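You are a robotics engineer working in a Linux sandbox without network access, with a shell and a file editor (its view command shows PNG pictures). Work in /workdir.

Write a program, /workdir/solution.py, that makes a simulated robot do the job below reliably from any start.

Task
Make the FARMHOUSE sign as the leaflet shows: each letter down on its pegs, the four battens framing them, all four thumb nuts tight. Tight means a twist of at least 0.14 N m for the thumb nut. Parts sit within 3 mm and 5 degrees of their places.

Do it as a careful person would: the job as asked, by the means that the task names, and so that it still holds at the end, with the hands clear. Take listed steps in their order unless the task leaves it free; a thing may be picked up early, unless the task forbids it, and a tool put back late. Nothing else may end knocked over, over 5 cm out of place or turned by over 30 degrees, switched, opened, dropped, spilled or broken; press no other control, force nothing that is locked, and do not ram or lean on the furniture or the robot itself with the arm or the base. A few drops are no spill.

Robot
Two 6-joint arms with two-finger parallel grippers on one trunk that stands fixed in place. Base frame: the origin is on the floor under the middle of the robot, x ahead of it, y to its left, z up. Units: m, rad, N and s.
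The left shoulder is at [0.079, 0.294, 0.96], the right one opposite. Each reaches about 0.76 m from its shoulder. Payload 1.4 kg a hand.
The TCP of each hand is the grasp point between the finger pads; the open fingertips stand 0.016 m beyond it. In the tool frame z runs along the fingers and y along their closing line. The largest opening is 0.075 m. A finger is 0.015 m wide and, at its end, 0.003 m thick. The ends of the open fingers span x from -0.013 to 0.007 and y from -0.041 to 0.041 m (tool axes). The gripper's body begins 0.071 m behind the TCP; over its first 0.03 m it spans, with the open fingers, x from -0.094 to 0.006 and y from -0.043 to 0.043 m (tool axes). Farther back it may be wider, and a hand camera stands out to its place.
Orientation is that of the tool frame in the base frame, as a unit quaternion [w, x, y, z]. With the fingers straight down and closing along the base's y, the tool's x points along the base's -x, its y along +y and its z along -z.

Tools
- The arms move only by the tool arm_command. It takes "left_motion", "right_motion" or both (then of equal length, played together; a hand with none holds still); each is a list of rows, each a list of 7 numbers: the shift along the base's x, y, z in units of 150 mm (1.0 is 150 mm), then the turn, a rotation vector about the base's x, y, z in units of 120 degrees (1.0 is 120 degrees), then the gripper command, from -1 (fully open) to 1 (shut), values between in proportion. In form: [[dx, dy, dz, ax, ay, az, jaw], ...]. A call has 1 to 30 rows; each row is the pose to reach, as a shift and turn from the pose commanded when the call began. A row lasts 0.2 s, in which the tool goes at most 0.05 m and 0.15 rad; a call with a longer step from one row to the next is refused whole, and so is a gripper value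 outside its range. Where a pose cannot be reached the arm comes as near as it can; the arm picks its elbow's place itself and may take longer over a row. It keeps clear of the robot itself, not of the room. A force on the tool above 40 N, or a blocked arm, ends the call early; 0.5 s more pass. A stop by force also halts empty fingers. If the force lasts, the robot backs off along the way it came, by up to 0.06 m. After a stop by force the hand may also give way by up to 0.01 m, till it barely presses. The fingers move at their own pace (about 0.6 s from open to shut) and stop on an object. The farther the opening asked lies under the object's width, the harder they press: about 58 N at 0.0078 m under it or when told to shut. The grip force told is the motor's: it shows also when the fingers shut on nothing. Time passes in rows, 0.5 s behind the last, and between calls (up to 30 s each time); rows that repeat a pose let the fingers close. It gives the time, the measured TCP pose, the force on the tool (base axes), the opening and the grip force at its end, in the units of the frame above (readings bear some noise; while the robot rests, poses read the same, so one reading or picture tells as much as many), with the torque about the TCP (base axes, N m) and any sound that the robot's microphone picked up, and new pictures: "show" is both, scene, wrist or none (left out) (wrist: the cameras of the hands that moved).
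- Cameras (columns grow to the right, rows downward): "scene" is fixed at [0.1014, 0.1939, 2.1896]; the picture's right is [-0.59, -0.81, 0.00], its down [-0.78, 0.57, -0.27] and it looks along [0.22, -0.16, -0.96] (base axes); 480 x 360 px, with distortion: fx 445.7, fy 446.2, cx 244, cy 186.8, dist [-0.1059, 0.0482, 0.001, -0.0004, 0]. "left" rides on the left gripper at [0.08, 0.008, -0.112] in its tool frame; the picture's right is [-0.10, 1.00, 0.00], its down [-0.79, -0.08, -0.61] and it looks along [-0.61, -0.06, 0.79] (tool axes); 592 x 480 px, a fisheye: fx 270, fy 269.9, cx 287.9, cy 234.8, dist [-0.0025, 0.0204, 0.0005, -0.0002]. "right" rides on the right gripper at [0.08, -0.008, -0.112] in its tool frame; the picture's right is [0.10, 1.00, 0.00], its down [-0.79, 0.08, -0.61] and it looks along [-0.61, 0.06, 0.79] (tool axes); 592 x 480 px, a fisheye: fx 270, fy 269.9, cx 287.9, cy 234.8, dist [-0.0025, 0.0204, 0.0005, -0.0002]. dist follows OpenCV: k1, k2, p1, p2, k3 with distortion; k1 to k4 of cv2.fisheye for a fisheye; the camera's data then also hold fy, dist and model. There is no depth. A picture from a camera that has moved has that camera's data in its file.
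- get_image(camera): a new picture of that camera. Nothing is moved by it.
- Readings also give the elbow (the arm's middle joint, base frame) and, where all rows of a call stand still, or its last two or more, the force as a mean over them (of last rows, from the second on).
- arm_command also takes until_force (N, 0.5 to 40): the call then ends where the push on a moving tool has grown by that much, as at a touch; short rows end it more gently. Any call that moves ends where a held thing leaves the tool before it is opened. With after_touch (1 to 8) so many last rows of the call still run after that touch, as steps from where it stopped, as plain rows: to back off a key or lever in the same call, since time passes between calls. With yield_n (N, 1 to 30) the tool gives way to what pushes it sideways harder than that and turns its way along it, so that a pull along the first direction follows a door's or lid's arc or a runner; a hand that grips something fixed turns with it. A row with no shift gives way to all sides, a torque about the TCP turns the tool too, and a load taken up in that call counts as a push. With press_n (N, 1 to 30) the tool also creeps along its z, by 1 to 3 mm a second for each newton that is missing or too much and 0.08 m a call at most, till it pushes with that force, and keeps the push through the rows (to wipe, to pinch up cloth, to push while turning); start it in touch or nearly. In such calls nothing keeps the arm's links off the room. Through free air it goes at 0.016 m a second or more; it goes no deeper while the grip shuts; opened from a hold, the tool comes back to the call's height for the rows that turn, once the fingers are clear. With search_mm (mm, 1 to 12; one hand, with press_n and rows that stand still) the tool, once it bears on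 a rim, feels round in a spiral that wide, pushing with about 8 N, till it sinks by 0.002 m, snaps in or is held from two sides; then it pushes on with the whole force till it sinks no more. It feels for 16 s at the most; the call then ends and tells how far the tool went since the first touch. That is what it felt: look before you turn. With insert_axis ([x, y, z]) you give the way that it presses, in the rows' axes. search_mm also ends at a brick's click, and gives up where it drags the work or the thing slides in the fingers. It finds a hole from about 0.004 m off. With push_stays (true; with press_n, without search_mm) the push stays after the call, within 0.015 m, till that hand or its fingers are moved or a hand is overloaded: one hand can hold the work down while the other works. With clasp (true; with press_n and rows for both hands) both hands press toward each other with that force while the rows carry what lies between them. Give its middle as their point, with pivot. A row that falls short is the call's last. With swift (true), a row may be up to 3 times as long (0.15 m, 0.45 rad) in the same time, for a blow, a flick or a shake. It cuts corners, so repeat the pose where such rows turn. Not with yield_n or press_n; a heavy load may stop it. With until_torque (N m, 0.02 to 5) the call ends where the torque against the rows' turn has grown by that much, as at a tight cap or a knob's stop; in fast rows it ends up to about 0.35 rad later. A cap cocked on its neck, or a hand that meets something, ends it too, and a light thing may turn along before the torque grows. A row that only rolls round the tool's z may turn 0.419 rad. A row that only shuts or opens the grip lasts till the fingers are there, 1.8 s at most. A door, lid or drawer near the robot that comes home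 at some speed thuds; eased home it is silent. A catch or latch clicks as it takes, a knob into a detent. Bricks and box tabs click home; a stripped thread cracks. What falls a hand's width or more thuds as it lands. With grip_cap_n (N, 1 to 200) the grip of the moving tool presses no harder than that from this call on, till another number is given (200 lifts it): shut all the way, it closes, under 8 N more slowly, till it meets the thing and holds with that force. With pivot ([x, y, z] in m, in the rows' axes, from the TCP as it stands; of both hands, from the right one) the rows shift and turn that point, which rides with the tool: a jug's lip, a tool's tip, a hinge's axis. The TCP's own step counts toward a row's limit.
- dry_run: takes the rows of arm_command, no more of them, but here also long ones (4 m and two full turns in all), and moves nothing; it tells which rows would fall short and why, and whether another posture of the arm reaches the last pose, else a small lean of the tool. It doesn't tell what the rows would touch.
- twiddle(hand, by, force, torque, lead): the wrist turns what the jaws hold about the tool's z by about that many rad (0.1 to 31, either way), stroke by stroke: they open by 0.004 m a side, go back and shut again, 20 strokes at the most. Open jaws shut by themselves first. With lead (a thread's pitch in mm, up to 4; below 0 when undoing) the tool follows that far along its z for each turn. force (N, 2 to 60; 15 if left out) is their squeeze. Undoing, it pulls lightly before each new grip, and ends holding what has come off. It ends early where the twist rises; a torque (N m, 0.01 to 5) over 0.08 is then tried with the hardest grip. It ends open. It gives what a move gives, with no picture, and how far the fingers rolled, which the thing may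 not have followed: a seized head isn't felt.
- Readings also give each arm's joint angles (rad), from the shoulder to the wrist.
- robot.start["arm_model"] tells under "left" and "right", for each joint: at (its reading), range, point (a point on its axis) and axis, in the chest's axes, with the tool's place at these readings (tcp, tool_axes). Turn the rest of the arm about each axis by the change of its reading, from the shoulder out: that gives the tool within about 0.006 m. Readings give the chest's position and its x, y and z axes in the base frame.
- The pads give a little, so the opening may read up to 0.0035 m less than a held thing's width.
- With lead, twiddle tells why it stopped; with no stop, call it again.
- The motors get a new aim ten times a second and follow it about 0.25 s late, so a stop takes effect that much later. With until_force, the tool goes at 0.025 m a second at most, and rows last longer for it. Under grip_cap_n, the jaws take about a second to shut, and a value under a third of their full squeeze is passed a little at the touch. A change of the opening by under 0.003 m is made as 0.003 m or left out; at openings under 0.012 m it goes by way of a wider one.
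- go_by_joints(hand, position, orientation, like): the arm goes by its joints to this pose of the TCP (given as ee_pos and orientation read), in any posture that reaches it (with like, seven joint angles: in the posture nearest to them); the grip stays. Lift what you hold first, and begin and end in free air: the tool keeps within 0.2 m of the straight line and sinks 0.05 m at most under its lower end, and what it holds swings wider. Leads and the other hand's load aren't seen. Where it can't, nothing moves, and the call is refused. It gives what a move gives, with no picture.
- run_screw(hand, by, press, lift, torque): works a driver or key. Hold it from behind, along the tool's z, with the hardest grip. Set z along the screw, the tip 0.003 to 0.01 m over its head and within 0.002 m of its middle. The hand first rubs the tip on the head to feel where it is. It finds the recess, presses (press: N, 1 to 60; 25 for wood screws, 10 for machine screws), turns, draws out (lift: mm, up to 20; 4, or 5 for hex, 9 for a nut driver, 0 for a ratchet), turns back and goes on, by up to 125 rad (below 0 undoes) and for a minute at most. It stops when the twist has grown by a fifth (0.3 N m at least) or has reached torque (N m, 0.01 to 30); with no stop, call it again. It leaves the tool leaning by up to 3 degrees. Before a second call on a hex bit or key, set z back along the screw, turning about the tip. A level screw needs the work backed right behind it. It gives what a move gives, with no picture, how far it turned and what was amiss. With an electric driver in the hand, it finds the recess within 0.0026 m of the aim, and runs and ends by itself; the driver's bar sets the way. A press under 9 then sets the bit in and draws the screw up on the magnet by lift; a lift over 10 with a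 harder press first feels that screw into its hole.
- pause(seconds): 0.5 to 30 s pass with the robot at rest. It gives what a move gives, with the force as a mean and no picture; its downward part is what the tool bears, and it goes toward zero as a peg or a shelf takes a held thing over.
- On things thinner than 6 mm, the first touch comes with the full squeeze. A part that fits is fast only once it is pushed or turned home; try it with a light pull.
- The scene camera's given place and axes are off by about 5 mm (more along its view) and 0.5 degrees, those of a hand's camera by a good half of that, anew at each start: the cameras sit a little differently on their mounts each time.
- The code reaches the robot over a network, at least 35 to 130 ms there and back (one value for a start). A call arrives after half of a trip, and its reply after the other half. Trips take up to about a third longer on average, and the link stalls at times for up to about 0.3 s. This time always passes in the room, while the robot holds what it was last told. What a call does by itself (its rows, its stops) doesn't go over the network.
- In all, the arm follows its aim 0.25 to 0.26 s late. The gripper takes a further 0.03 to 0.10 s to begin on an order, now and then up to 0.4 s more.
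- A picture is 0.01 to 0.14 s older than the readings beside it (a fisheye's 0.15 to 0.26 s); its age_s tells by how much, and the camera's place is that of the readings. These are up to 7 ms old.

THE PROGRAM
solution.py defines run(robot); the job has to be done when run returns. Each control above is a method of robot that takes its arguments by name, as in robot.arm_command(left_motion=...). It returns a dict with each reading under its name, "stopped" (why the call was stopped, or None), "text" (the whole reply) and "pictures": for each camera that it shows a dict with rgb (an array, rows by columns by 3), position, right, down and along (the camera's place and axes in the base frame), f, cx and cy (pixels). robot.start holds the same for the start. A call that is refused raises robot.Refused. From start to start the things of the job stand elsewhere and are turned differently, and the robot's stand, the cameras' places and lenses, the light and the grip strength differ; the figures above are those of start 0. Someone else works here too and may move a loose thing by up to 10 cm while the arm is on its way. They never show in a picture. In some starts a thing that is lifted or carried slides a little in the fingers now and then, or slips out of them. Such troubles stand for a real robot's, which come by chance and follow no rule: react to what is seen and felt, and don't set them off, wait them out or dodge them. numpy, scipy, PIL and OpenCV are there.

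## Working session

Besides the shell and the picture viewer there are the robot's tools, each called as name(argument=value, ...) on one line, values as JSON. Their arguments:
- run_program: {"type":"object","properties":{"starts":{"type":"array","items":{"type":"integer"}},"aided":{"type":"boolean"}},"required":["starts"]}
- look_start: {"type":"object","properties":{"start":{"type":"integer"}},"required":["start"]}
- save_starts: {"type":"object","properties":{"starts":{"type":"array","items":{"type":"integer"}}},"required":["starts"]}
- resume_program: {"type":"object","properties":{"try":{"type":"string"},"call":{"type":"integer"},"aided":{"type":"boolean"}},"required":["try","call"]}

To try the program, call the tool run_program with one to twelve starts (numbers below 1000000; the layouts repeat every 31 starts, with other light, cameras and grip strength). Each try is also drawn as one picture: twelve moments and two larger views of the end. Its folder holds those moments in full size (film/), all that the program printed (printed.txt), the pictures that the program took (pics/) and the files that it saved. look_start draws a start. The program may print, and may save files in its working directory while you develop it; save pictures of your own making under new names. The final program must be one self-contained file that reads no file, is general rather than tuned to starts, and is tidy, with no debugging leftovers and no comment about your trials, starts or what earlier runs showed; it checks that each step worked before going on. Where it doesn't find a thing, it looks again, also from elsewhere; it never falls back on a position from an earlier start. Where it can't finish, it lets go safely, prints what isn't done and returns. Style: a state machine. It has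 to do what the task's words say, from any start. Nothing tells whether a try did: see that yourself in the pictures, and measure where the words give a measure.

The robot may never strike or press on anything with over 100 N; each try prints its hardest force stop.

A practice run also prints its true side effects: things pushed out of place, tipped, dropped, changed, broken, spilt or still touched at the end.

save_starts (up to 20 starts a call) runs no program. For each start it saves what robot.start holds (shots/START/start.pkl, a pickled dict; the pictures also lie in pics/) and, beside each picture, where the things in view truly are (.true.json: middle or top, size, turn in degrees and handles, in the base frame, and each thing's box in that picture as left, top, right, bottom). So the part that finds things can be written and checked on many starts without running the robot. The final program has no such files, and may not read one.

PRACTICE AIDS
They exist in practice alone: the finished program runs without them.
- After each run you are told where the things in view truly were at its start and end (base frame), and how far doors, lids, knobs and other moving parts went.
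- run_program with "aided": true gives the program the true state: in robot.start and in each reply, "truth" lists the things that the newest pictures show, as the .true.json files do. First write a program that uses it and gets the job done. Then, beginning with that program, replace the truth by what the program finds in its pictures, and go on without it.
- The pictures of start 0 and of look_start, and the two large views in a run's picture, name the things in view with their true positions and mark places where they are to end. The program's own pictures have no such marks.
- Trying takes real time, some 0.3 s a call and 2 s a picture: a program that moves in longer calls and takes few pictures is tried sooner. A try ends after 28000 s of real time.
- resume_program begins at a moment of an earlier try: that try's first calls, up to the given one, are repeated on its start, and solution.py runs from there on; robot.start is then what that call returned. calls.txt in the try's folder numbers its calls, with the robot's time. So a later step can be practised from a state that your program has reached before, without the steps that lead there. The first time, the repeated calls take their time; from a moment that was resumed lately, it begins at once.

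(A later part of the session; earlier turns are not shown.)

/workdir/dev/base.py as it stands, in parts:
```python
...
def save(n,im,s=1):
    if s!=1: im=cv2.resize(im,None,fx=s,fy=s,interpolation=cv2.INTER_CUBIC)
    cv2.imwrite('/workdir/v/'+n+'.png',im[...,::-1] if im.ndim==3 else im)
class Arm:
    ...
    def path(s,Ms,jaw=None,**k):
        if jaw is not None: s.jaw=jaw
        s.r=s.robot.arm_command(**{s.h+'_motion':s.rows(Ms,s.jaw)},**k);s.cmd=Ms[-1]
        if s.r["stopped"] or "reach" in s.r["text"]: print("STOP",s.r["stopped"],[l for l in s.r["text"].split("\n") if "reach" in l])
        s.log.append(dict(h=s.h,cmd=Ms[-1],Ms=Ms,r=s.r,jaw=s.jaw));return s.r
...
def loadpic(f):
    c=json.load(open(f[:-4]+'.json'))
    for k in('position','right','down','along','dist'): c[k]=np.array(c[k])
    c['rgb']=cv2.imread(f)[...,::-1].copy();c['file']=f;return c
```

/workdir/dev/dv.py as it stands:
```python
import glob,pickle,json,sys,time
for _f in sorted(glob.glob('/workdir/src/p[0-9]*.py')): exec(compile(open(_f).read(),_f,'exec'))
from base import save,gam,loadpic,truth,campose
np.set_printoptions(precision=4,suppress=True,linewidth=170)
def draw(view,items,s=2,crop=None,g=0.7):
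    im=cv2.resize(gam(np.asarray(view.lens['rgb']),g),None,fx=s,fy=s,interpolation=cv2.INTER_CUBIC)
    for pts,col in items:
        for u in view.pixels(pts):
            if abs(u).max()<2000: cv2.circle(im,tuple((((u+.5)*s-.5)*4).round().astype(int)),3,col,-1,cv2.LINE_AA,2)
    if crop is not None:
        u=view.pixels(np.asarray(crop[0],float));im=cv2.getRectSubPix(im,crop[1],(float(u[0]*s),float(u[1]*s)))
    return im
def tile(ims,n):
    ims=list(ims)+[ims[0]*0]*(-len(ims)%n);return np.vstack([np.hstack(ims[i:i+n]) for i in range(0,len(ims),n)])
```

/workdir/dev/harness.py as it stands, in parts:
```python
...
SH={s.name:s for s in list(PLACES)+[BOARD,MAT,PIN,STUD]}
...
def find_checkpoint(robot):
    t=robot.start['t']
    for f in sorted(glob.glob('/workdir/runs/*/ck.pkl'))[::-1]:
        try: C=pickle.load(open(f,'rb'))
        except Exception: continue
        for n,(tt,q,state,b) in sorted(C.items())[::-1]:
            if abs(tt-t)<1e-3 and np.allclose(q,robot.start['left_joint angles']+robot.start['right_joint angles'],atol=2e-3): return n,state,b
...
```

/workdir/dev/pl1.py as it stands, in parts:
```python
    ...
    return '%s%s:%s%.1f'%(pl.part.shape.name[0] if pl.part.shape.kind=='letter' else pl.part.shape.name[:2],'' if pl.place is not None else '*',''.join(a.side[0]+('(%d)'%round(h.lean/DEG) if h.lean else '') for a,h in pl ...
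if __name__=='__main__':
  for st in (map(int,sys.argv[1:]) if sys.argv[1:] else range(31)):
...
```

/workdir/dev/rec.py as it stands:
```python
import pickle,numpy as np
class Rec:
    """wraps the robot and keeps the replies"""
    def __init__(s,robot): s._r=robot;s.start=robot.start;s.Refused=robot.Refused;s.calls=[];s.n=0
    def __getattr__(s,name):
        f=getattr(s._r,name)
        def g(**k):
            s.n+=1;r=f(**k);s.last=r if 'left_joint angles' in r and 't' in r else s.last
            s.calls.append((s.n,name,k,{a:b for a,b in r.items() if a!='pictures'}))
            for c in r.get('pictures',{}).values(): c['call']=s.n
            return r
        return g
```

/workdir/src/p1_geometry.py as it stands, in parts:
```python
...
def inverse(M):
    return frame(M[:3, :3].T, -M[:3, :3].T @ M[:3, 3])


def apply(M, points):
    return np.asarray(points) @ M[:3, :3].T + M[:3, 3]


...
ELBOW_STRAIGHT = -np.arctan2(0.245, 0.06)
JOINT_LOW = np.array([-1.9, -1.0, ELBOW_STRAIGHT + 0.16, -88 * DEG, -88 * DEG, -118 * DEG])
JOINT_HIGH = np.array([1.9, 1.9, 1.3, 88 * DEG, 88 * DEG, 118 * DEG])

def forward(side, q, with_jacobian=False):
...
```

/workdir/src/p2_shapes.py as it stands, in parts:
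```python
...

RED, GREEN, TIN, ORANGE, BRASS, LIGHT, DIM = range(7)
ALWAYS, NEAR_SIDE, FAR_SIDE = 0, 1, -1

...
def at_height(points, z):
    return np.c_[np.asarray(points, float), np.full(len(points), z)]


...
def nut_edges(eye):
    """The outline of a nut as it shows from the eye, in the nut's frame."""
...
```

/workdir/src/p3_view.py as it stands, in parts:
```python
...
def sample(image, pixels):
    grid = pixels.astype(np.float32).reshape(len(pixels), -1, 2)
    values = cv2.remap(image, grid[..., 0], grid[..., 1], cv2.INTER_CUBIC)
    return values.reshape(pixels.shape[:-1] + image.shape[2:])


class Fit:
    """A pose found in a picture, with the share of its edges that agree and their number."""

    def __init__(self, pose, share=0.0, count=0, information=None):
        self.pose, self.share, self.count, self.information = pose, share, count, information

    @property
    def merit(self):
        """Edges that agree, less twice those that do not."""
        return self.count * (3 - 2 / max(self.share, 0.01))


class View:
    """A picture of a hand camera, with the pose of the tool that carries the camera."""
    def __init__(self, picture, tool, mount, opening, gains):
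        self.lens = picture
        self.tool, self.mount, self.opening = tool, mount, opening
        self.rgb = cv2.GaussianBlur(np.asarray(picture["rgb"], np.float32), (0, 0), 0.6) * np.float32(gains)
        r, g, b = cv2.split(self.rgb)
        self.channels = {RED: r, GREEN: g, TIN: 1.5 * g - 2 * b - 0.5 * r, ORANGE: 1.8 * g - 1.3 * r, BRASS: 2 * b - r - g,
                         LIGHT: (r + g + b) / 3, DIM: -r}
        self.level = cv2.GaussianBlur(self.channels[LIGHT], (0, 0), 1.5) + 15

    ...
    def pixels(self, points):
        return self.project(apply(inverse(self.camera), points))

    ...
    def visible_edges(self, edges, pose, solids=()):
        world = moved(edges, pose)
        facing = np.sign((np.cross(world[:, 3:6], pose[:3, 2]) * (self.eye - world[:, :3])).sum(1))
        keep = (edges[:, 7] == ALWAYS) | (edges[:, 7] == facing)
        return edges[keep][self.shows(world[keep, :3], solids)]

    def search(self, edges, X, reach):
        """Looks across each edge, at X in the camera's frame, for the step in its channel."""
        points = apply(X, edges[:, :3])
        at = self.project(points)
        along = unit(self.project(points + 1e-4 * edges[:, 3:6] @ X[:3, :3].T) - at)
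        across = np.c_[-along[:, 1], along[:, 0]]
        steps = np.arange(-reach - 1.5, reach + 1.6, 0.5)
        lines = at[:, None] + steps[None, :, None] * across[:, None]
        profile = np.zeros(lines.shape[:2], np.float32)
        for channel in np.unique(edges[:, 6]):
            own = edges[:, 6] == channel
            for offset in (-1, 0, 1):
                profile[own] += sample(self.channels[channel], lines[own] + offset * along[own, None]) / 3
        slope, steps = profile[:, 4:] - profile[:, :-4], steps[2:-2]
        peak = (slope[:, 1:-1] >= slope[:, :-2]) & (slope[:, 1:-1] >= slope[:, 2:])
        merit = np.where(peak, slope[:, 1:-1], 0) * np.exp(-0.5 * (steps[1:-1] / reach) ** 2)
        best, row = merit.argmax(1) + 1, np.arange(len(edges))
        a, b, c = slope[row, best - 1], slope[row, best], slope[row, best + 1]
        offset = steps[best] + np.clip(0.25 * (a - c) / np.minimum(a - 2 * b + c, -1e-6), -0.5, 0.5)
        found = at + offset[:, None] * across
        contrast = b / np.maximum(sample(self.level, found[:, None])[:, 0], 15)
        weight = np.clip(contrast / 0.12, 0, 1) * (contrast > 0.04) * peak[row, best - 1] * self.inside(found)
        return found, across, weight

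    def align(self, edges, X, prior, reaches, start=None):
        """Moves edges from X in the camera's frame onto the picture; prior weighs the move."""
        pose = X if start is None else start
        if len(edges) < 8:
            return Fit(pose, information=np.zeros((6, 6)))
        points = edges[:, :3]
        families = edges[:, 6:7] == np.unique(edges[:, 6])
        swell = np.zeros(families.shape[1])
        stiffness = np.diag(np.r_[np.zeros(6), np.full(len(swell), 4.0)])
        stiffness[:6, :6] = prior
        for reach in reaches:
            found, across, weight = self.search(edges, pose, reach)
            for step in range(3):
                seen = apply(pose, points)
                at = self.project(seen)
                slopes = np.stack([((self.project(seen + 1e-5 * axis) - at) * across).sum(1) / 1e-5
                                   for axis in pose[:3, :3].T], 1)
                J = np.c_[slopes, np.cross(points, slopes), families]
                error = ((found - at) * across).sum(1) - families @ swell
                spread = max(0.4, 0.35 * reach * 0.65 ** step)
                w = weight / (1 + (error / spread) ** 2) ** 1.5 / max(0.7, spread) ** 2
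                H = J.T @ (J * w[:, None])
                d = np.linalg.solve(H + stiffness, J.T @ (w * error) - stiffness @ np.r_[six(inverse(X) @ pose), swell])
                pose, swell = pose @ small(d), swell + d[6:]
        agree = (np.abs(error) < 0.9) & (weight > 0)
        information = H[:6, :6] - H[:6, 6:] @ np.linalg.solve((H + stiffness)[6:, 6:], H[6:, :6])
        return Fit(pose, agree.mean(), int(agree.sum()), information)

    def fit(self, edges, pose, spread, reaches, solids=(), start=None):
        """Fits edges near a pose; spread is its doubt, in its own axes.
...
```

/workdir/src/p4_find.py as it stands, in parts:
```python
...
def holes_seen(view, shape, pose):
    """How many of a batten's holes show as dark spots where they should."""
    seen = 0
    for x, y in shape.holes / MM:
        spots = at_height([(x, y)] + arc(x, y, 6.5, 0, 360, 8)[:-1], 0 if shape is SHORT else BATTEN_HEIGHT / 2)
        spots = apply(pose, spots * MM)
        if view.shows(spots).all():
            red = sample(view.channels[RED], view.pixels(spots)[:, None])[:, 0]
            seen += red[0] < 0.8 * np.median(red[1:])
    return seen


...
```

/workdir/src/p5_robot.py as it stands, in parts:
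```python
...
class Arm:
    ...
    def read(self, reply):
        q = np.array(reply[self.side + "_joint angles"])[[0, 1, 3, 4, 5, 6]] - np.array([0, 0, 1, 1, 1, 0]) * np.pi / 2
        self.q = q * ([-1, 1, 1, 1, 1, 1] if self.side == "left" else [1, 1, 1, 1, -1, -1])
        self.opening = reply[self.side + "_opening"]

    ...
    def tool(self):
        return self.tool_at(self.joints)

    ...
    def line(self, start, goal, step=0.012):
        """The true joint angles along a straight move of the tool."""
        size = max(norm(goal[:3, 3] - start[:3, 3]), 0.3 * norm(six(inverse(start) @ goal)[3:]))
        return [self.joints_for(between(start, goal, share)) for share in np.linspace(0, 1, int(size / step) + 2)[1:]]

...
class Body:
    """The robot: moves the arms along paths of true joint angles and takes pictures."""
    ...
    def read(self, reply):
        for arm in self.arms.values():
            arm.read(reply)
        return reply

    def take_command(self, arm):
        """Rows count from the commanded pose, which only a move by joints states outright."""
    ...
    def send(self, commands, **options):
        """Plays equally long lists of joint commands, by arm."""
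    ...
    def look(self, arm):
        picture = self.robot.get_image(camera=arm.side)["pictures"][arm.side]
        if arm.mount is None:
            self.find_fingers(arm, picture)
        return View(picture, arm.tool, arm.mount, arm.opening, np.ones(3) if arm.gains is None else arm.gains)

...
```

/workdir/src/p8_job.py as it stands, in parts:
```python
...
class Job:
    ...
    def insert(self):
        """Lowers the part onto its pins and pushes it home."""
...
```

```bash
cd /workdir; python3 -c "
import pickle,numpy as np;s=pickle.load(open('shots/0/start.pkl','rb'))
for h in ('left','right'):
    m=s['arm_model'][h];print([ (j['at'],j['range']) for j in m['joints']] if 'joints' in m else m)
L,C=pickle.load(open('runs/011_start0/log.pkl','rb'))
for c in C[6:12]: print(c[1],[l for l in c[3]['text'].split('\n') if 'reach' in l or 'left_joint' in l])
"
```

```text
{'at': [0.32201, 0.28815, 0.0, 1.60047, 1.23482, 1.55334, 0.30945], 'range': [[-2.58309, 3.01942], [-1.53589, 2.05949], [0.0, 0.0], [0.03491, 3.05433], [-1.53589, 1.53589], [0.03491, 3.10669], [-2.05949, 2.05949]], 'point': [[0.06, 0.3, -0.0409], [0.079, 0.2936, 0.0], [0.079, 0.2936, 0.0], [0.1501, 0.2699, 0.2531], [0.3887, 0.1903, 0.2335], [0.4274, 0.1774, 0.1603], [0.3904, 0.1891, 0.1243]], 'axis': [[0.0, 0.0, -1.0], [0.3165, 0.9486, 0.0], [0.0, 0.0, 0.0], [0.3165, 0.9486, 0.0], [0.3165, 0.9486, 0.0], [0.9484, -0.3165, 0.0181], [-0.0116, 0.0223, 0.9997]], 'slides': [False, False, False, False, False, False, False], 'tcp': [0.3479, 0.1867, -0.0072], 'tool_axes': [[-0.9999, 0.0127, -0.0119], [0.0129, 0.9997, -0.0222], [0.0116, -0.0223, -0.9997]]}
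{'at': [0.68941, 0.12566, 0.0, 1.54078, 1.45805, 1.54828, 0.67056], 'range': [[-2.58309, 3.01942], [-1.53589, 2.05949], [0.0, 0.0], [0.03491, 3.05433], [-1.53589, 1.53589], [0.03491, 3.10669], [-2.05949, 2.05949]], 'point': [[0.06, -0.3, -0.0409], [0.0754, -0.2873, 0.0], [0.0754, -0.2873, 0.0], [0.101, -0.2662, 0.2619], [0.2936, -0.1074, 0.2982], [0.325, -0.0815, 0.2249], [0.2945, -0.1056, 0.189]], 'axis': [[0.0, 0.0, 1.0], [-0.6361, 0.7716, 0.0], [0.0, 0.0, 0.0], [-0.6361, 0.7716, 0.0], [-0.6361, 0.7716, 0.0], [-0.7715, -0.636, -0.017], [-0.0012, 0.0283, -0.9996]], 'slides': [False, False, False, False, False, False, False], 'tcp': [0.2504, -0.1028, 0.058], 'tool_axes': [[-0.9998, -0.019, 0.0007], [-0.019, 0.9994, 0.0283], [-0.0012, 0.0283, -0.9996]]}
arm_command ['left_joint angles: [0.26, 0.3, 0.0, 1.499, 1.503, 1.588, 0.227]', 'left hand out of reach, approached as far as the arm can: row 6 (row 6: joint 4 at its end (1 is at the shoulder); short by 0.013 m and 0.035 rad)']
go_by_joints ['left_joint angles: [0.26, 0.3, 0.0, 1.492, 1.508, 1.585, 0.225]']
pause ['left_joint angles: [0.26, 0.298, 0.0, 1.492, 1.508, 1.585, 0.225]']
arm_command ['left_joint angles: [0.26, 0.295, 0.0, 1.492, 1.508, 1.587, 0.227]', 'left hand out of reach, approached as far as the arm can: row 1 (row 1: joint 4 at its end (1 is at the shoulder); short by 0.01 m and 0.017 rad)']
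pause ['left_joint angles: [0.26, 0.293, 0.0, 1.492, 1.508, 1.587, 0.227]']
arm_command ['left_joint angles: [0.26, 0.283, 0.0, 1.492, 1.511, 1.587, 0.227]', 'left hand out of reach, approached as far as the arm can: row 1 (row 1: joint 4 at its end (1 is at the shoulder); short by 0.024 m and 0.017 rad)']
```

```bash
cd /workdir; sed -i 's/ELBOW_STRAIGHT + 0.16, -88 \* DEG, -88 \* DEG/ELBOW_STRAIGHT + 0.16, -177.5 * DEG, -87.5 * DEG/; s/JOINT_HIGH = np.array(\[1.9, 1.9, 1.3, 88 \* DEG, 88 \* DEG, 118 \* DEG\])/JOINT_HIGH = np.array([1.9, 1.9, 1.3, -2.5 * DEG, 87.5 * DEG, 117.5 * DEG])/; s/-87.5 \* DEG, -118 \* DEG/-87.5 * DEG, -117.5 * DEG/' src/p1_geometry.py; grep JOINT_LOW src/p1*; grep JOINT_HIGH src/p1*; rm -rf runs/011_*; cd dev; timeout 550 python3 pl1.py | grep STUCK | cut -c1-250
```

```text
JOINT_LOW = np.array([-1.9, -1.0, ELBOW_STRAIGHT + 0.16, -177.5 * DEG, -87.5 * DEG, -117.5 * DEG])
JOINT_HIGH = np.array([1.9, 1.9, 1.3, -2.5 * DEG, 87.5 * DEG, 117.5 * DEG])
9 H:r0.1 M:l1.8 O:r0.1 R:l0.1 U:r0.1 A:l0.1 S:r0.1 F:l0.3 E:r0.3 sh:l0.1 sh*:r(-16)2.5 sh:r0.1 lo*:l(24)r(-24)4.6 lo:lr0.1 STUCK['long batten'] 2s
```

run_program(starts=[0,9])

```text
start 0: the program ran to its end; ended at 220 s after 98 calls; force stops 0; side effects: fs m is still touched; picture: runs/012_start0/film.png
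truly, at the start (base frame, m): short batten middle [0.357, 0.276, 0.747], turned -176.0 degrees; tin f letter middle [0.359, 0.346, 0.747], turned -106.0 degrees; tin a letter middle [0.292, 0.166, 0.746], turned -94.0 degrees; long batten middle [0.574, -0.093, 0.747], turned -90.0 degrees; tin r letter middle [0.481, 0.33, 0.746], turned 19.0 degrees; tin h letter middle [0.258, -0.02, 0.746], turned -164.0 degrees; short batten middle [0.572, -0.472, 0.747], turned -47.0 degrees; tin o letter middle [0.302, -0.501, 0.746], turned -9.0 degrees; tin u letter middle [0.292, -0.415, 0.746], turned -93.0 degrees; long batten middle [0.524, -0.073, 0.747], turned -90.0 degrees; tin s letter middle [0.27, -0.183, 0.746], turned -122.0 degrees; tin e letter middle [0.274, -0.272, 0.746], turned 67.0 degrees; tin m letter middle [0.299, 0.089, 0.746], turned -152.0 degrees; thumb nut middle [0.585, 0.27, 0.747], turned 115.0 degrees; thumb nut middle [0.623, -0.237, 0.739], turned 11.0 degrees; thumb nut middle [0.596, 0.365, 0.739], turned -70.0 degrees
truly, at the end (base frame, m): short batten middle [0.357, 0.276, 0.747], turned -176.0 degrees; tin f letter middle [0.359, 0.346, 0.747], turned -106.0 degrees; tin a letter middle [0.292, 0.166, 0.746], turned -94.0 degrees; long batten middle [0.574, -0.093, 0.747], turned -90.0 degrees; tin r letter middle [0.481, 0.33, 0.746], turned 19.0 degrees; tin h letter middle [0.417, -0.083, 0.756], turned 91.0 degrees; short batten middle [0.572, -0.472, 0.747], turned -47.0 degrees; tin o letter middle [0.302, -0.501, 0.746], turned -9.0 degrees; tin u letter middle [0.292, -0.415, 0.746], turned -93.0 degrees; long batten middle [0.524, -0.073, 0.747], turned -90.0 degrees; tin s letter middle [0.27, -0.183, 0.746],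 turned -122.0 degrees; tin e letter middle [0.274, -0.272, 0.746], turned 67.0 degrees; tin m letter middle [0.321, 0.416, 0.927], turned -89.0 degrees; thumb nut middle [0.585, 0.27, 0.747], turned 115.0 degrees; thumb nut middle [0.623, -0.237, 0.739], turned 11.0 degrees; thumb nut middle [0.596, 0.365, 0.739], turned -70.0 degrees

start 9: the program ran to its end; ended at 186 s after 91 calls; force stops 0; side effects: fs o is still touched; picture: runs/012_start9/film.png
truly, at the start (base frame, m): short batten middle [0.374, 0.329, 0.747], turned 107.0 degrees; tin f letter middle [0.36, 0.138, 0.746], turned -51.0 degrees; tin a letter middle [0.392, 0.216, 0.746], turned -94.0 degrees; long batten middle [0.674, -0.043, 0.747], turned -90.0 degrees; tin r letter middle [0.522, 0.383, 0.746], turned -135.0 degrees; tin h letter middle [0.392, 0.05, 0.746], turned -85.0 degrees; short batten middle [0.621, -0.477, 0.746], turned 71.0 degrees; tin o letter middle [0.366, -0.197, 0.746], turned 129.0 degrees; tin u letter middle [0.38, -0.273, 0.746], turned -99.0 degrees; long batten middle [0.717, -0.126, 0.739], turned -91.0 degrees; tin s letter middle [0.392, -0.116, 0.746], turned -86.0 degrees; tin e letter middle [0.472, -0.46, 0.746], turned 138.0 degrees; tin m letter middle [0.373, -0.041, 0.746], turned 107.0 degrees; thumb nut middle [0.779, 0.274, 0.739], turned -52.0 degrees; thumb nut middle [0.614, -0.341, 0.747], turned 2.0 degrees; thumb nut middle [0.467, 0.319, 0.747], turned 166.0 degrees
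truly, at the end (base frame, m): short batten middle [0.374, 0.329, 0.747], turned 107.0 degrees; tin f letter middle [0.36, 0.138, 0.746], turned -51.0 degrees; tin a letter middle [0.392, 0.216, 0.746], turned -94.0 degrees; long batten middle [0.674, -0.043, 0.747], turned -90.0 degrees; tin r letter middle [0.522, 0.383, 0.746], turned -135.0 degrees; tin h letter middle [0.392, 0.05, 0.746], turned -85.0 degrees; short batten middle [0.621, -0.477, 0.746], turned 71.0 degrees; tin o letter middle [0.328, -0.41, 0.932], turned 90.0 degrees; tin u letter middle [0.38, -0.273, 0.746], turned -99.0 degrees; long batten middle [0.717, -0.126, 0.739], turned -91.0 degrees; tin s letter middle [0.392, -0.116, 0.746], turned -86.0 degrees; tin e letter middle [0.472, -0.46, 0.746], turned 138.0 degrees; tin m letter middle [0.373, -0.041, 0.746], turned 107.0 degrees; thumb nut middle [0.779, 0.274, 0.739], turned -52.0 degrees; thumb nut middle [0.614, -0.341, 0.747], turned 2.0 degrees; thumb nut middle [0.467, 0.319, 0.747], turned 166.0 degrees
```

```bash
cd /workdir; cat runs/012_start0/trace.txt; sed -n '/^choose/,$p' runs/012_start9/trace.txt
```

```text
wake 0 t0 rt0 
  see 3 l 0.98/1170 (-79.9,29.4,5.7) o75.0
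  see 6 r 0.97/1021 (-8.8,1.9,0.3) o75.0
calibrate 6 t4 rt9 
  see 10 l 0.95/1120 (0.5,-1.5,0.5) o75.0
  see 12 l 0.90/512 (0.1,0.4,-0.1) o75.0
  see 14 l 0.88/703 (1.3,-0.4,1.1) o75.0
  see 17 l 0.98/438 (-1.2,0.6,0.5) o75.0
  see 21 r 0.95/1126 (0.1,-2.3,3.2) o75.0
  see 23 r 0.96/436 (1.5,2.5,1.9) o75.0
  see 25 r 0.96/788 (1.5,0.6,1.2) o75.0
  see 28 r 0.95/419 (1.3,0.7,0.7) o75.0
survey 28 t65 rt93 
  see 30 r 0.95/390 (1.2,1.1,0.1) o75.0
  see 33 r 0.95/622 (-1.7,0.9,0.3) o75.0
  see 36 r 0.92/336 (-2.1,0.6,-1.1) o75.0
  see 38 r 0.89/72 (-2.0,0.4,1.5) o75.0
  see 40 r 0.98/43 (-0.2,1.0,0.7) o75.0
  see 43 r 0.94/288 (-0.8,-1.5,-0.4) o75.0
  see 49 l 0.88/439 (0.3,0.5,-0.7) o75.0
  see 52 l 0.95/80 (0.3,1.3,0.4) o75.0
  see 55 l 0.96/637 (2.2,1.4,-0.8) o75.0
  see 57 l 0.93/294 (0.9,0.5,1.7) o75.0
choose 57 t138 rt204 
approach 57 t138 rt204 H  cost0.1 at(-63,-159,-3) yaw105 tilt1 right w46 o62 p10 l0
  see 64 r 0.94/460 (3.4,0.6,-4.5) o62.1
    fit H 0.97/153 (-0.4,0.0,0.4) (-0.3,0.1,1.3) tilt0.5
  see 66 r 0.94/433 (0.9,-0.1,-3.0) o62.1
    fit H 0.99/157 (-0.0,-0.0,0.1) (-0.0,0.0,0.1) tilt0.5
grip 67 t162 rt237 
  see 70 r 0.95/469 (0.8,-0.5,-2.9) o44.9
    fit H 0.96/110 (-1.3,-0.0,1.0) (-1.2,0.1,1.1) tilt0.5
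carry 70 t165 rt248 
align 71 t170 rt256 
  see 72 r 0.93/954 (3.0,1.1,-0.4) o44.9
    fit H 0.95/108 (3.7,2.7,25.8) (3.5,2.8,26.4) tilt0.7
  see 74 r 0.94/925 (1.7,1.1,-0.4) o44.9
    fit H 0.90/102 (0.1,2.0,17.6) (0.3,1.8,18.1) tilt0.6
  see 76 r 0.93/908 (1.7,-0.7,-0.8) o44.9
    fit H 0.89/101 (0.2,-1.6,17.1) (0.3,-1.7,16.9) tilt0.6
  see 78 r 0.94/904 (1.4,0.5,-0.3) o44.9
    fit H 0.91/103 (-0.0,0.1,15.9) (-0.2,0.2,16.0) tilt0.2
insert 78 t175 rt273 
release 80 t179 rt288 
check 83 t183 rt298 
  see 84 r 0.93/928 (0.0,-0.5,-0.4) o52.9
    fit H 1.00/158 (0.2,-0.4,-0.5) (-0.0,-0.2,-0.3) tilt0.6
choose 84 t183 rt300 
approach 84 t183 rt300 M  cost0.1 at(-172,-118,-3) yaw-62 tilt0 left w50 o66 p10 l0
  see 90 l 0.93/305 (-0.3,0.8,0.3) o66.0
    fit M 0.98/181 (0.1,-0.0,0.4) (0.1,-0.1,1.1) tilt0.5
  see 92 l 0.92/272 (-0.3,-0.2,-0.4) o66.0
    fit M 0.94/173 (0.2,0.0,0.1) (0.2,-0.0,-0.1) tilt0.4
grip 93 t206 rt331 
  see 96 l 0.94/323 (-0.6,-0.9,0.6) o49.0
    fit M none
    fit M none
!! Trouble the M does not show in the fingers 96
PRINT grip: the M does not show in the fingers
recover 96 t210 rt343 
finish 96 t210 rt343 
PRINT Not done: F, A, R, M, O, U, S, E, short batten, short batten, long batten, long batten, thumb nut, thumb nut, thumb nut, thumb nut
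end 98 board [ 0.4189 -0.0908  0.7494 -1.5889]
choose 59 t137 rt203 
approach 59 t137 rt203 O  cost0.1 at(164,-151,-3) yaw39 tilt1 right w46 o62 p10 l0
  see 65 r 0.91/223 (1.4,-0.5,0.1) o61.9
    fit O 0.94/124 (-0.1,-0.1,0.6) (-0.1,-0.1,0.7) tilt0.5
  see 67 r 0.89/184 (1.4,-0.2,1.3) o61.9
    fit O 0.94/124 (0.2,-0.4,0.4) (0.2,-0.4,0.1) tilt0.8
grip 68 t155 rt227 
  see 71 r 0.92/234 (0.8,0.2,0.7) o45.1
    fit O 0.74/73 (-1.1,1.0,1.1) (-1.3,0.9,1.8) tilt0.4
carry 71 t158 rt239 
align 73 t167 rt256 
  see 74 r 0.90/933 (0.4,-0.4,-0.4) o45.1
    fit O 0.77/75 (3.8,-0.9,24.4) (4.1,-0.9,24.3) tilt1.8
  see 76 r 0.92/928 (0.3,-0.3,-0.6) o44.9
    fit O 0.94/92 (0.4,-2.7,14.4) (0.5,-2.7,14.1) tilt0.5
  see 78 r 0.91/921 (0.8,-1.0,-0.9) o45.1
    fit O 0.87/86 (1.4,-1.4,13.8) (1.5,-1.4,13.9) tilt0.2
  see 80 r 0.91/916 (0.8,-0.9,-1.0) o45.1
    fit O 0.96/95 (2.0,-3.3,14.8) (2.1,-3.3,14.5) tilt0.7
  see 82 r 0.91/922 (0.6,-0.2,0.4) o45.1
    fit O 0.84/83 (0.5,-1.2,17.2) (0.5,-1.2,17.2) tilt0.2
  see 84 r 0.91/931 (0.3,0.1,0.3) o45.1
    fit O 0.78/77 (-1.9,2.7,17.2) (-2.0,2.7,17.8) tilt0.8
  see 86 r 0.91/919 (-0.0,0.1,-0.1) o45.1
    fit O 0.95/94 (0.3,-1.5,13.5) (0.3,-1.5,13.1) tilt0.8
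  see 88 r 0.92/925 (0.5,0.4,-0.1) o45.1
    fit O 0.88/87 (0.7,-1.2,13.7) (0.8,-1.2,13.7) tilt0.2
!! Trouble the holes do not come over their pins 89
PRINT align: the holes do not come over their pins
recover 89 t178 rt302 
finish 89 t178 rt302 
PRINT Not done: F, A, R, M, H, O, U, S, E, short batten, short batten, long batten, long batten, thumb nut, thumb nut, thumb nut, thumb nut
end 91 board [ 0.5221 -0.0317  0.7481 -1.5705]
```

```bash
cd /workdir; cat > dev/show.py <<'E'
from dv import *
from harness import SH,mm
def load(run):
    d=glob.glob('/workdir/runs/'+run+'*')[0];L,C=pickle.load(open(d+'/log.pkl','rb'));return d,{e['n']:e for e in L},{c[0]:c for c in C}
def view(run,n,cache={}):
    if run not in cache:
        d,L,C=load(run);fs=sorted(f for f in glob.glob(d+'/pics/*.png') if not os.path.basename(f).startswith('000'))
        ns=[k for k,c in sorted(C.items()) if c[1]=='get_image'];cache[run]=(d,L,dict(zip(ns,fs[-len(ns):])))
    d,L,F=cache[run];e=L[n];c=loadpic(F[n]);v=View(c,e['tool'],e['mount'],e['opening'],np.ones(3) if e['gains'] is None else e['gains']);return v,e
import os
def overlay(run,n,s=3,size=(480,400),at=(0,0,0.0),dots=True,g=0.7):
    v,e=view(run,n);it=[]
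    for name,p0,p in e['fits'][-1:] if dots==1 else e['fits'] if dots else []:
        sh=SH[name];P=p if p is not None else p0
        ed=v.visible_edges(nut_edges(apply(inverse(P),v.eye)) if sh is NUT else sh.edges,P);it.append((apply(P,ed[:,:3]),(0,255,0) if p is not None else (255,0,0)))
    im=draw(v,it,s,(apply(v.tool,np.array(at)),size) if size else None,g);cv2.putText(im,str(n),(5,20),0,.7,(255,255,0),2);return im
if __name__=='__main__':
    ims=[];s=3;size=(480,400);dots=1;run=None;at=(0,0,0.);cols=4;g=.7
    for a in sys.argv[1:]:
        if '=' in a: exec(a)
        elif '_' in a: run=a
        else: ims.append(overlay(run,int(a),s,size,at,dots,g))
    save('o',tile(ims,min(cols,len(ims))))
E
cd dev; python3 show.py 012_start0 72 92 96 84 012_start9 71 74 80 82
```

```text
(no output)
```

View /workdir/v/o.png

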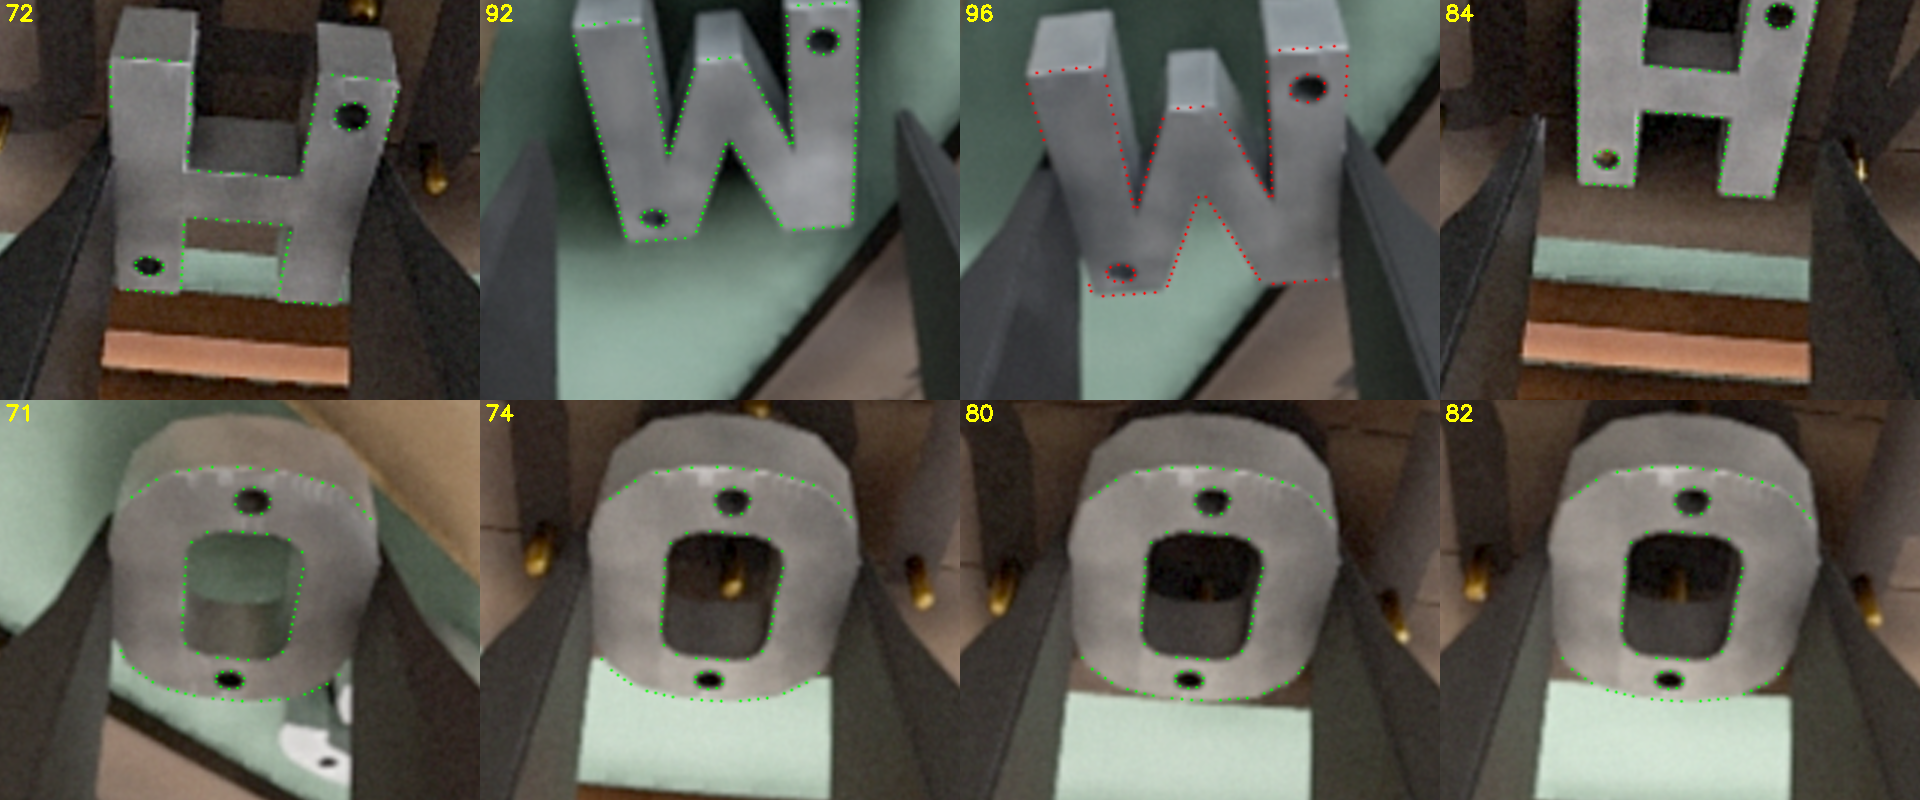

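```bash
cd /workdir; python3 - <<'E'
p='src/p3_view.py';s=open(p).read()
old=s[s.index("        profile = np.zeros(lines.shape[:2], np.float32)"):s.index("        peak = (slope[:, 1:-1]")]
new='''        colours = sum(sample(self.rgb, lines + offset * along[:, None]) for offset in (-1, 0, 1)) / 3
        change, steps = colours[:, 4:] - colours[:, :-4], steps[2:-2]
        channels = edges[:, 6].astype(int)
        slope = np.einsum("nsc,nc->ns", change, CHANNELS[channels])
        slope[channels == ANY] = norm(change[channels == ANY] @ ANY_CHANGE.T, axis=2)
'''
s=s.replace(old,new)
old=s[s.index("        r, g, b = cv2.split(self.rgb)"):s.index("    @property\n    def camera")]
s=s.replace(old,'''        self.level = cv2.GaussianBlur(self.rgb.mean(2), (0, 0), 1.5) + 15

''')
s=s.replace('''        families = edges[:, 6:7] == np.unique(edges[:, 6])
''','''        families = edges[:, 6:7] == np.unique(edges[:, 6])
''')
open(p,'w').write(s)
p='src/p2_shapes.py';s=open(p).read()
s=s.replace('''RED, GREEN, TIN, ORANGE, BRASS, LIGHT, DIM = range(7)
''','''# An edge is sought in one channel, a mix of red, green and blue; ANY takes any change of colour.
RED, GREEN, TIN, ORANGE, BRASS, LIGHT, DIM, ANY = range(8)
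CHANNELS = np.array([(1, 0, 0), (0, 1, 0), (-0.5, 1.5, -2), (-1.3, 1.8, 0), (-1, -1, 2), (1 / 3, 1 / 3, 1 / 3),
                     (-1, 0, 0), (0, 0, 0)])
ANY_CHANGE = np.array([(1 / 3, 1 / 3, 1 / 3), (1.5, -1.5, 0), (0.5, 0.5, -1)])
''')
open(p,'w').write(s)
p='src/p4_find.py';s=open(p).read()
s=s.replace("red = sample(view.channels[RED], view.pixels(spots)[:, None])[:, 0]","red = sample(view.rgb, view.pixels(spots)[:, None])[:, 0, 0]")
open(p,'w').write(s)
E
cat > dev/ih.py <<'E'
from show import *
def variants(sh):
    e=sh.edges.copy();hole=np.min([norm(e[:,:2]-h,axis=1) for h in sh.holes],0)<3.1*MM
    a=e.copy();a[~hole,6]=ANY;a[hole,6]=DIM
    return {'tin':e,'any':a}
for run,ns in (('012_start0',(70,72,74,76,78)),('012_start0',(96,)),('012_start9',(71,74,76,78,80,82,84,86,88))):
    ref=None
    for n in ns:
        v,e=view(run,n);name,p0,p=e['fits'][-1];sh=SH[name];P=p if p is not None else p0
        if ref is None: ref=inverse(v.tool)@P
        o=[]
        for k,ed in variants(sh).items():
            f=v.fit(ed,v.tool@ref,IN_HAND,(7,4,2,2));h=at_height(sh.holes,-.008)
            d=apply(inverse(ref)@inverse(v.tool)@f.pose,h)-h
            o.append('%s %.2f %s%s'%(k,f.share,mm(d[0]),mm(d[1])))
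        print(n,name,*o,'model z %.1f'%(e['model'][2,3]*1e3),'seen z %.1f'%(v.tool[2,3]*1e3))
E
cd dev; python3 ih.py
```

```text
70 H tin 0.96 (-0.0,0.0,-0.0)(0.0,0.0,-0.0) any 0.97 (-0.0,-0.1,0.1)(-0.0,-0.1,0.0) model z 38.1 seen z 35.2
72 H tin 0.95 (-0.4,-0.3,-0.0)(-0.6,-0.2,-0.3) any 0.95 (-0.4,0.1,-0.4)(-0.3,-0.0,-0.4) model z 45.9 seen z 45.5
74 H tin 0.90 (-0.3,-0.2,-0.2)(-0.4,-0.1,-0.3) any 1.00 (-0.3,-0.2,-0.2)(-0.3,-0.2,-0.4) model z 37.8 seen z 37.4
76 H tin 0.89 (-0.3,-0.4,0.0)(-0.3,-0.3,-0.2) any 0.99 (-0.3,-0.5,0.1)(-0.4,-0.4,-0.2) model z 37.2 seen z 36.3
78 H tin 0.91 (-0.3,-0.3,-0.1)(-0.4,-0.2,-0.2) any 0.98 (-0.3,-0.4,-0.0)(-0.3,-0.3,-0.4) model z 35.7 seen z 35.4
96 M tin 0.67 (-0.4,-0.4,0.2)(-0.6,-0.3,0.2) any 0.92 (-0.3,0.3,0.3)(-0.2,0.1,-0.5) model z 35.5 seen z 36.0
71 O tin 0.74 (-0.0,0.0,0.0)(-0.0,0.0,0.0) any 0.95 (0.1,-0.2,0.1)(0.0,-0.2,-0.1) model z 33.9 seen z 34.7
74 O tin 0.77 (0.5,-0.8,0.9)(0.6,-0.8,0.7) any 0.93 (0.1,0.1,-0.1)(0.3,0.1,-0.2) model z 42.9 seen z 42.5
76 O tin 0.94 (0.2,-0.1,0.1)(0.4,-0.1,-0.0) any 0.87 (0.1,0.7,-0.6)(0.3,0.7,-0.3) model z 33.6 seen z 33.0
78 O tin 0.87 (0.2,0.1,-0.1)(0.3,0.1,-0.1) any 0.90 (0.1,0.3,-0.3)(0.3,0.3,-0.1) model z 33.8 seen z 32.9
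80 O tin 0.96 (0.3,-0.3,0.3)(0.4,-0.3,0.1) any 0.87 (0.2,0.4,-0.4)(0.3,0.4,-0.2) model z 34.5 seen z 33.5
82 O tin 0.84 (0.2,0.2,-0.2)(0.3,0.2,0.0) any 0.94 (0.1,0.2,-0.2)(0.2,0.2,-0.2) model z 35.7 seen z 36.1
84 O tin 0.78 (0.5,-0.3,0.4)(0.6,-0.3,0.4) any 0.96 (0.2,0.4,-0.5)(0.3,0.4,-0.4) model z 35.7 seen z 36.0
86 O tin 0.95 (0.2,-0.1,0.1)(0.3,-0.1,-0.0) any 0.88 (0.1,0.6,-0.6)(0.2,0.6,-0.3) model z 32.2 seen z 32.1
88 O tin 0.87 (0.2,0.1,-0.1)(0.3,0.1,-0.0) any 0.89 (0.1,0.4,-0.4)(0.3,0.4,-0.2) model z 32.8 seen z 32.7
```

```bash
cd /workdir/dev; cat > sv.py <<'E'
from show import *
d,L,C=load(sys.argv[1]);prev=None
for n in sorted(L):
    if int(sys.argv[2])<=n<=int(sys.argv[3]):
        e=L[n]
        if prev: print(n,e['side'][0],'dcmd',mm(e['cmd']-prev['cmd'],0),'dq',mm(e['q']-prev['q'],0),'lead',mm(e['cmd']-e['q'],0),'move',mm(e['tool'][:3,3]-prev['tool'][:3,3]))
        else: print('q',(e['q']/DEG).round(),'lead',mm(e['cmd']-e['q'],0))
        prev=e
E
python3 sv.py 012_start9 71 88; python3 sv.py 012_start0 70 78
```

```text
q [ 20.  28.  28. -64.   2.  21.] lead (5,-33,-23,23,-18,10)
74 r dcmd (69,741,-1259,596,-122,-777) dq (65,675,-1276,625,-122,-753) lead (9,34,-6,-6,-18,-14) move (-102.3,150.0,7.8)
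76 r dcmd (-24,-76,59,-62,70,32) dq (-7,-10,52,-52,28,2) lead (-8,-33,1,-16,24,16) move (-2.9,-2.2,-9.5)
78 r dcmd (22,70,-48,53,-58,-5) dq (7,3,-3,1,-14,0) lead (7,34,-44,35,-20,11) move (1.0,0.9,-0.1)
80 r dcmd (1,7,-17,12,-1,0) dq (2,4,-12,16,-4,0) lead (6,37,-49,31,-17,11) move (0.4,-1.5,0.6)
82 r dcmd (-21,-2,6,-4,50,-0) dq (-6,7,-20,11,9,0) lead (-8,28,-23,16,24,11) move (-1.4,1.7,2.6)
84 r dcmd (0,0,0,-42,0,0) dq (-1,-2,4,-23,7,3) lead (-7,30,-27,-3,17,8) move (-2.3,3.9,-0.1)
86 r dcmd (-4,0,42,37,13,3) dq (-4,-3,21,0,7,0) lead (-7,33,-6,33,23,10) move (2.4,-3.9,-3.9)
88 r dcmd (25,-72,-32,-1,-62,-29) dq (11,-2,-4,5,-19,-6) lead (6,-37,-35,27,-20,-13) move (0.3,-0.0,0.5)
q [ 57.  29.  25. -60.   8.  45.] lead (7,-26,-24,26,15,-12)
72 r dcmd (-475,288,-403,132,-276,-1362) dq (-464,238,-442,187,-244,-1356) lead (-4,24,16,-28,-17,-18) move (63.7,159.7,10.3)
74 r dcmd (18,16,3,-16,55,-9) dq (10,17,6,-21,12,-14) lead (4,22,13,-24,26,-13) move (-3.4,-0.8,-8.1)
76 r dcmd (0,0,0,56,3,36) dq (0,0,3,5,8,6) lead (4,22,10,28,21,17) move (0.0,-3.1,-1.0)
78 r dcmd (0,0,0,-61,-52,2) dq (0,2,2,-12,-8,5) lead (4,20,8,-21,-23,15) move (-0.3,1.5,-0.9)
```

```bash
cd /workdir/dev; cat > sv2.py <<'E'
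from show import *
rows=[]
for run in ('012_start9','012_start0'):
    d,L,C=load(run)
    for n,e in sorted(L.items()):
        r=C[n-1][3];h=e['side']
        if h+'_force' not in r: continue
        M,J=forward(h,e['q'],True);tau=-J.T@np.r_[r[h+'_force'],r[h+'_moment']]
        rows.append((run,n,e['q'],e['cmd']-e['q'],tau,e['state']))
A=np.array([r[3] for r in rows]);T=np.array([r[4] for r in rows]);free=np.array([r[5] in('calibrate','survey','approach') and r[2][2]>-0.3 for r in rows])
K=np.array([np.polyfit(A[free,j],T[free,j],1) for j in range(6)]);print(K.T,(T-A*K[:,0]-K[:,1])[free].std(0)/K[:,0])
for r in rows:
    if r[5] in('align','check') or r[2][2]<-0.5: print(r[0][-6:],r[1],'q3 %d'%(r[2][2]/DEG),mm(r[3],0),mm((r[4]-K[:,1])/K[:,0]-r[3],0))
print([l for l in C[77][3]['text'].split('\n') if 'right' in l])
E
python3 sv2.py
```

```text
[[ 47.9876   1.1299  97.2379 -20.4174   5.5644   6.2314]
 [ -0.0618   0.3822   0.0697  -0.0629   0.0047   0.0085]] [ 0.0035  0.6464  0.0103 -0.0619  0.0239  0.0133]
start9 12 q3 -33 (7,32,-31,24,-17,-16) (-7,-1561,-4,114,20,-59)
start9 17 q3 -31 (3,28,-16,13,-13,-8) (-8,-1924,-20,122,12,-84)
start9 22 q3 -29 (1,22,-23,18,-17,-14) (-6,-2073,-17,124,-15,-10)
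start9 26 q3 -43 (9,29,-19,13,-21,-15) (-8,-2231,-23,162,20,-71)
start9 29 q3 -31 (8,18,7,-6,-19,15) (-6,844,2,-7,40,-16)
start9 39 q3 -37 (6,27,-20,-16,-19,11) (-3,-1519,-6,120,13,12)
start9 41 q3 -37 (0,-43,14,-25,-12,-11) (6,781,21,-134,16,-20)
start9 55 q3 -29 (6,33,-21,-20,-14,10) (-7,-1200,-7,135,-10,-7)
start9 57 q3 -33 (3,32,-21,-17,8,4) (3,-1047,-0,104,10,-2)
start9 74 q3 -44 (9,34,-6,-6,-18,-14) (1,470,7,27,24,-12)
start9 76 q3 -41 (-8,-33,1,-16,24,16) (3,1586,40,-166,-29,39)
start9 78 q3 -41 (7,34,-44,35,-20,11) (5,-561,37,-9,28,-14)
start9 80 q3 -42 (6,37,-49,31,-17,11) (-3,-2575,6,141,9,-49)
start9 82 q3 -43 (-8,28,-23,16,24,11) (-0,-2681,-20,156,-37,-33)
start9 84 q3 -43 (-7,30,-27,-3,17,8) (-4,-653,18,46,-42,1)
start9 86 q3 -42 (-7,33,-6,33,23,10) (12,1521,27,-97,-2,7)
start9 88 q3 -42 (6,-37,-35,27,-20,-13) (6,-1204,39,-93,40,7)
start0 38 q3 -43 (3,25,-16,-23,-18,-15) (0,-1602,-10,134,16,-14)
start0 40 q3 -45 (4,-34,-25,-25,20,14) (5,-1958,11,47,15,-0)
start0 72 q3 0 (-4,24,16,-28,-17,-18) (2,305,-11,25,-2,2)
start0 74 q3 0 (4,22,13,-24,26,-13) (8,530,-5,12,36,-11)
start0 76 q3 0 (4,22,10,28,21,17) (1,383,-5,-37,-2,1)
start0 78 q3 0 (4,20,8,-21,-23,15) (-2,819,2,8,-5,0)
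start0 84 q3 -1 (3,-31,-24,26,4,-4) (7,-1600,13,-25,32,-7)
['right_ee_pos: [0.415, -0.0795, 0.7831]', 'right_orientation: [0.086, 0.018, 0.996, -0.005]', 'right_force: [1.1, 0.7, 3.0]', 'right_mean force: [-0.59, -0.67, 2.55]', 'right_moment: [0.07, 0.15, -0.06]', 'right_opening: 0.0449', 'right_grasp_force: 58.0', 'right_joint angles: [0.539, 0.756, 0.0, 1.571, 0.674, 1.67, 0.567]', 'right_elbow: [0.2321, -0.1972, 1.1519]', "right joints allow a turn about the tool's z of: [1.396, -2.618]"]
```

```bash
cd /workdir; cat > solution.py <<'E'
import sys; sys.path.insert(0,'/workdir/dev')
from dv import *
def run(robot):
    b=Body(robot);L,R=b.arms['left'],b.arms['right'];out={}
    for a in(L,R): b.take_command(a)
    q0={R:np.array([10,50,-43,-17,2,-20])*DEG,L:np.array([-10,35,-10,-35,2,20])*DEG}
    b.send({a:[q0[a]]*3 for a in q0})
    def ramp(name,d,dither=False,n=(8,-16,16,-8)):
        k=0;res=[]
        for m in n:
            for i in range(abs(m)):
                k+=np.sign(m);c={a:q0[a]+k*d*1e-3 for a in q0};e=np.array([0,0,0,0,0,.012])
                b.send({a:[c[a],c[a]+e,c[a]-e,c[a]+e,c[a]] if dither else [c[a]]*3 for a in q0})
                res.append((k,(R.q-q0[R])*1e3,(L.q-q0[L])*1e3))
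        out[name]=res;pickle.dump(out,open('out.pkl','wb'))
    ramp('radial',np.array([0,4,-8,4,0,0]))
    ramp('radial dither',np.array([0,4,-8,4,0,0]),True,(8,-16,8))
    ramp('j4j5',np.array([0,0,0,5,4,0]))
    ramp('j1j3j6',np.array([1.5,0,5,0,0,4]),False,(8,-16,8))
E
```

```text
(no output)
```

run_program(starts=[9])

```text
start 9: the program ran to its end; ended at 208 s after 165 calls; force stops 0; side effects: none; picture: runs/013_start9/film.png
truly, at the start (base frame, m): short batten middle [0.374, 0.329, 0.747], turned 107.0 degrees; tin f letter middle [0.36, 0.138, 0.746], turned -51.0 degrees; tin a letter middle [0.392, 0.216, 0.746], turned -94.0 degrees; long batten middle [0.674, -0.043, 0.747], turned -90.0 degrees; tin r letter middle [0.522, 0.383, 0.746], turned -135.0 degrees; tin h letter middle [0.392, 0.05, 0.746], turned -85.0 degrees; short batten middle [0.621, -0.477, 0.746], turned 71.0 degrees; tin o letter middle [0.366, -0.197, 0.746], turned 129.0 degrees; tin u letter middle [0.38, -0.273, 0.746], turned -99.0 degrees; long batten middle [0.717, -0.126, 0.739], turned -91.0 degrees; tin s letter middle [0.392, -0.116, 0.746], turned -86.0 degrees; tin e letter middle [0.472, -0.46, 0.746], turned 138.0 degrees; tin m letter middle [0.373, -0.041, 0.746], turned 107.0 degrees; thumb nut middle [0.779, 0.274, 0.739], turned -52.0 degrees; thumb nut middle [0.614, -0.341, 0.747], turned 2.0 degrees; thumb nut middle [0.467, 0.319, 0.747], turned 166.0 degrees
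truly, at the end (base frame, m): short batten middle [0.374, 0.329, 0.747], turned 107.0 degrees; tin f letter middle [0.36, 0.138, 0.746], turned -51.0 degrees; tin a letter middle [0.392, 0.216, 0.746], turned -94.0 degrees; long batten middle [0.674, -0.043, 0.747], turned -90.0 degrees; tin r letter middle [0.522, 0.383, 0.746], turned -135.0 degrees; tin h letter middle [0.392, 0.05, 0.746], turned -85.0 degrees; short batten middle [0.621, -0.477, 0.746], turned 71.0 degrees; tin o letter middle [0.366, -0.197, 0.746], turned 129.0 degrees; tin u letter middle [0.38, -0.273, 0.746], turned -99.0 degrees; long batten middle [0.717, -0.126, 0.739], turned -91.0 degrees; tin s letter middle [0.392, -0.116, 0.746], turned -86.0 degrees; tin e letter middle [0.472, -0.46, 0.746], turned 138.0 degrees; tin m letter middle [0.373, -0.041, 0.746], turned 107.0 degrees; thumb nut middle [0.779, 0.274, 0.739], turned -52.0 degrees; thumb nut middle [0.614, -0.341, 0.747], turned 2.0 degrees; thumb nut middle [0.467, 0.319, 0.747], turned 166.0 degrees
```

```bash
cd /workdir/dev; cat > sv3.py <<'E'
from dv import *
out=pickle.load(open(glob.glob('../runs/013*/out.pkl')[0],'rb'));ims=[]
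D={'radial':[0,4,-8,4,0,0],'radial dither':[0,4,-8,4,0,0],'j4j5':[0,0,0,5,4,0],'j1j3j6':[1.5,0,5,0,0,4]}
cols=[(0,0,0),(255,0,0),(0,160,0),(0,0,255),(200,0,200),(0,170,170)]
for a in(1,2):
  for name,res in out.items():
    im=np.full((400,480,3),255,np.uint8);cv2.putText(im,name+(' R stretched',' L')[a-1],(5,15),0,.5,(0,0,0))
    for y in range(-60,61,20): cv2.line(im,(0,200-y*3),(480,200-y*3),(220,220,220))
    for j in range(6):
        if j in(1,2,3) or D[name][j]:
            cv2.polylines(im,[np.int32([(i*10,200-3*r[0]*D[name][j]) for i,r in enumerate(res)])],False,cols[j],1)
            for i,r in enumerate(res): cv2.circle(im,(i*10,int(200-3*r[a][j])),2,cols[j],-1)
    ims.append(im)
save('o',tile(ims,4))
E
python3 sv3.py
```

```text
(no output)
```

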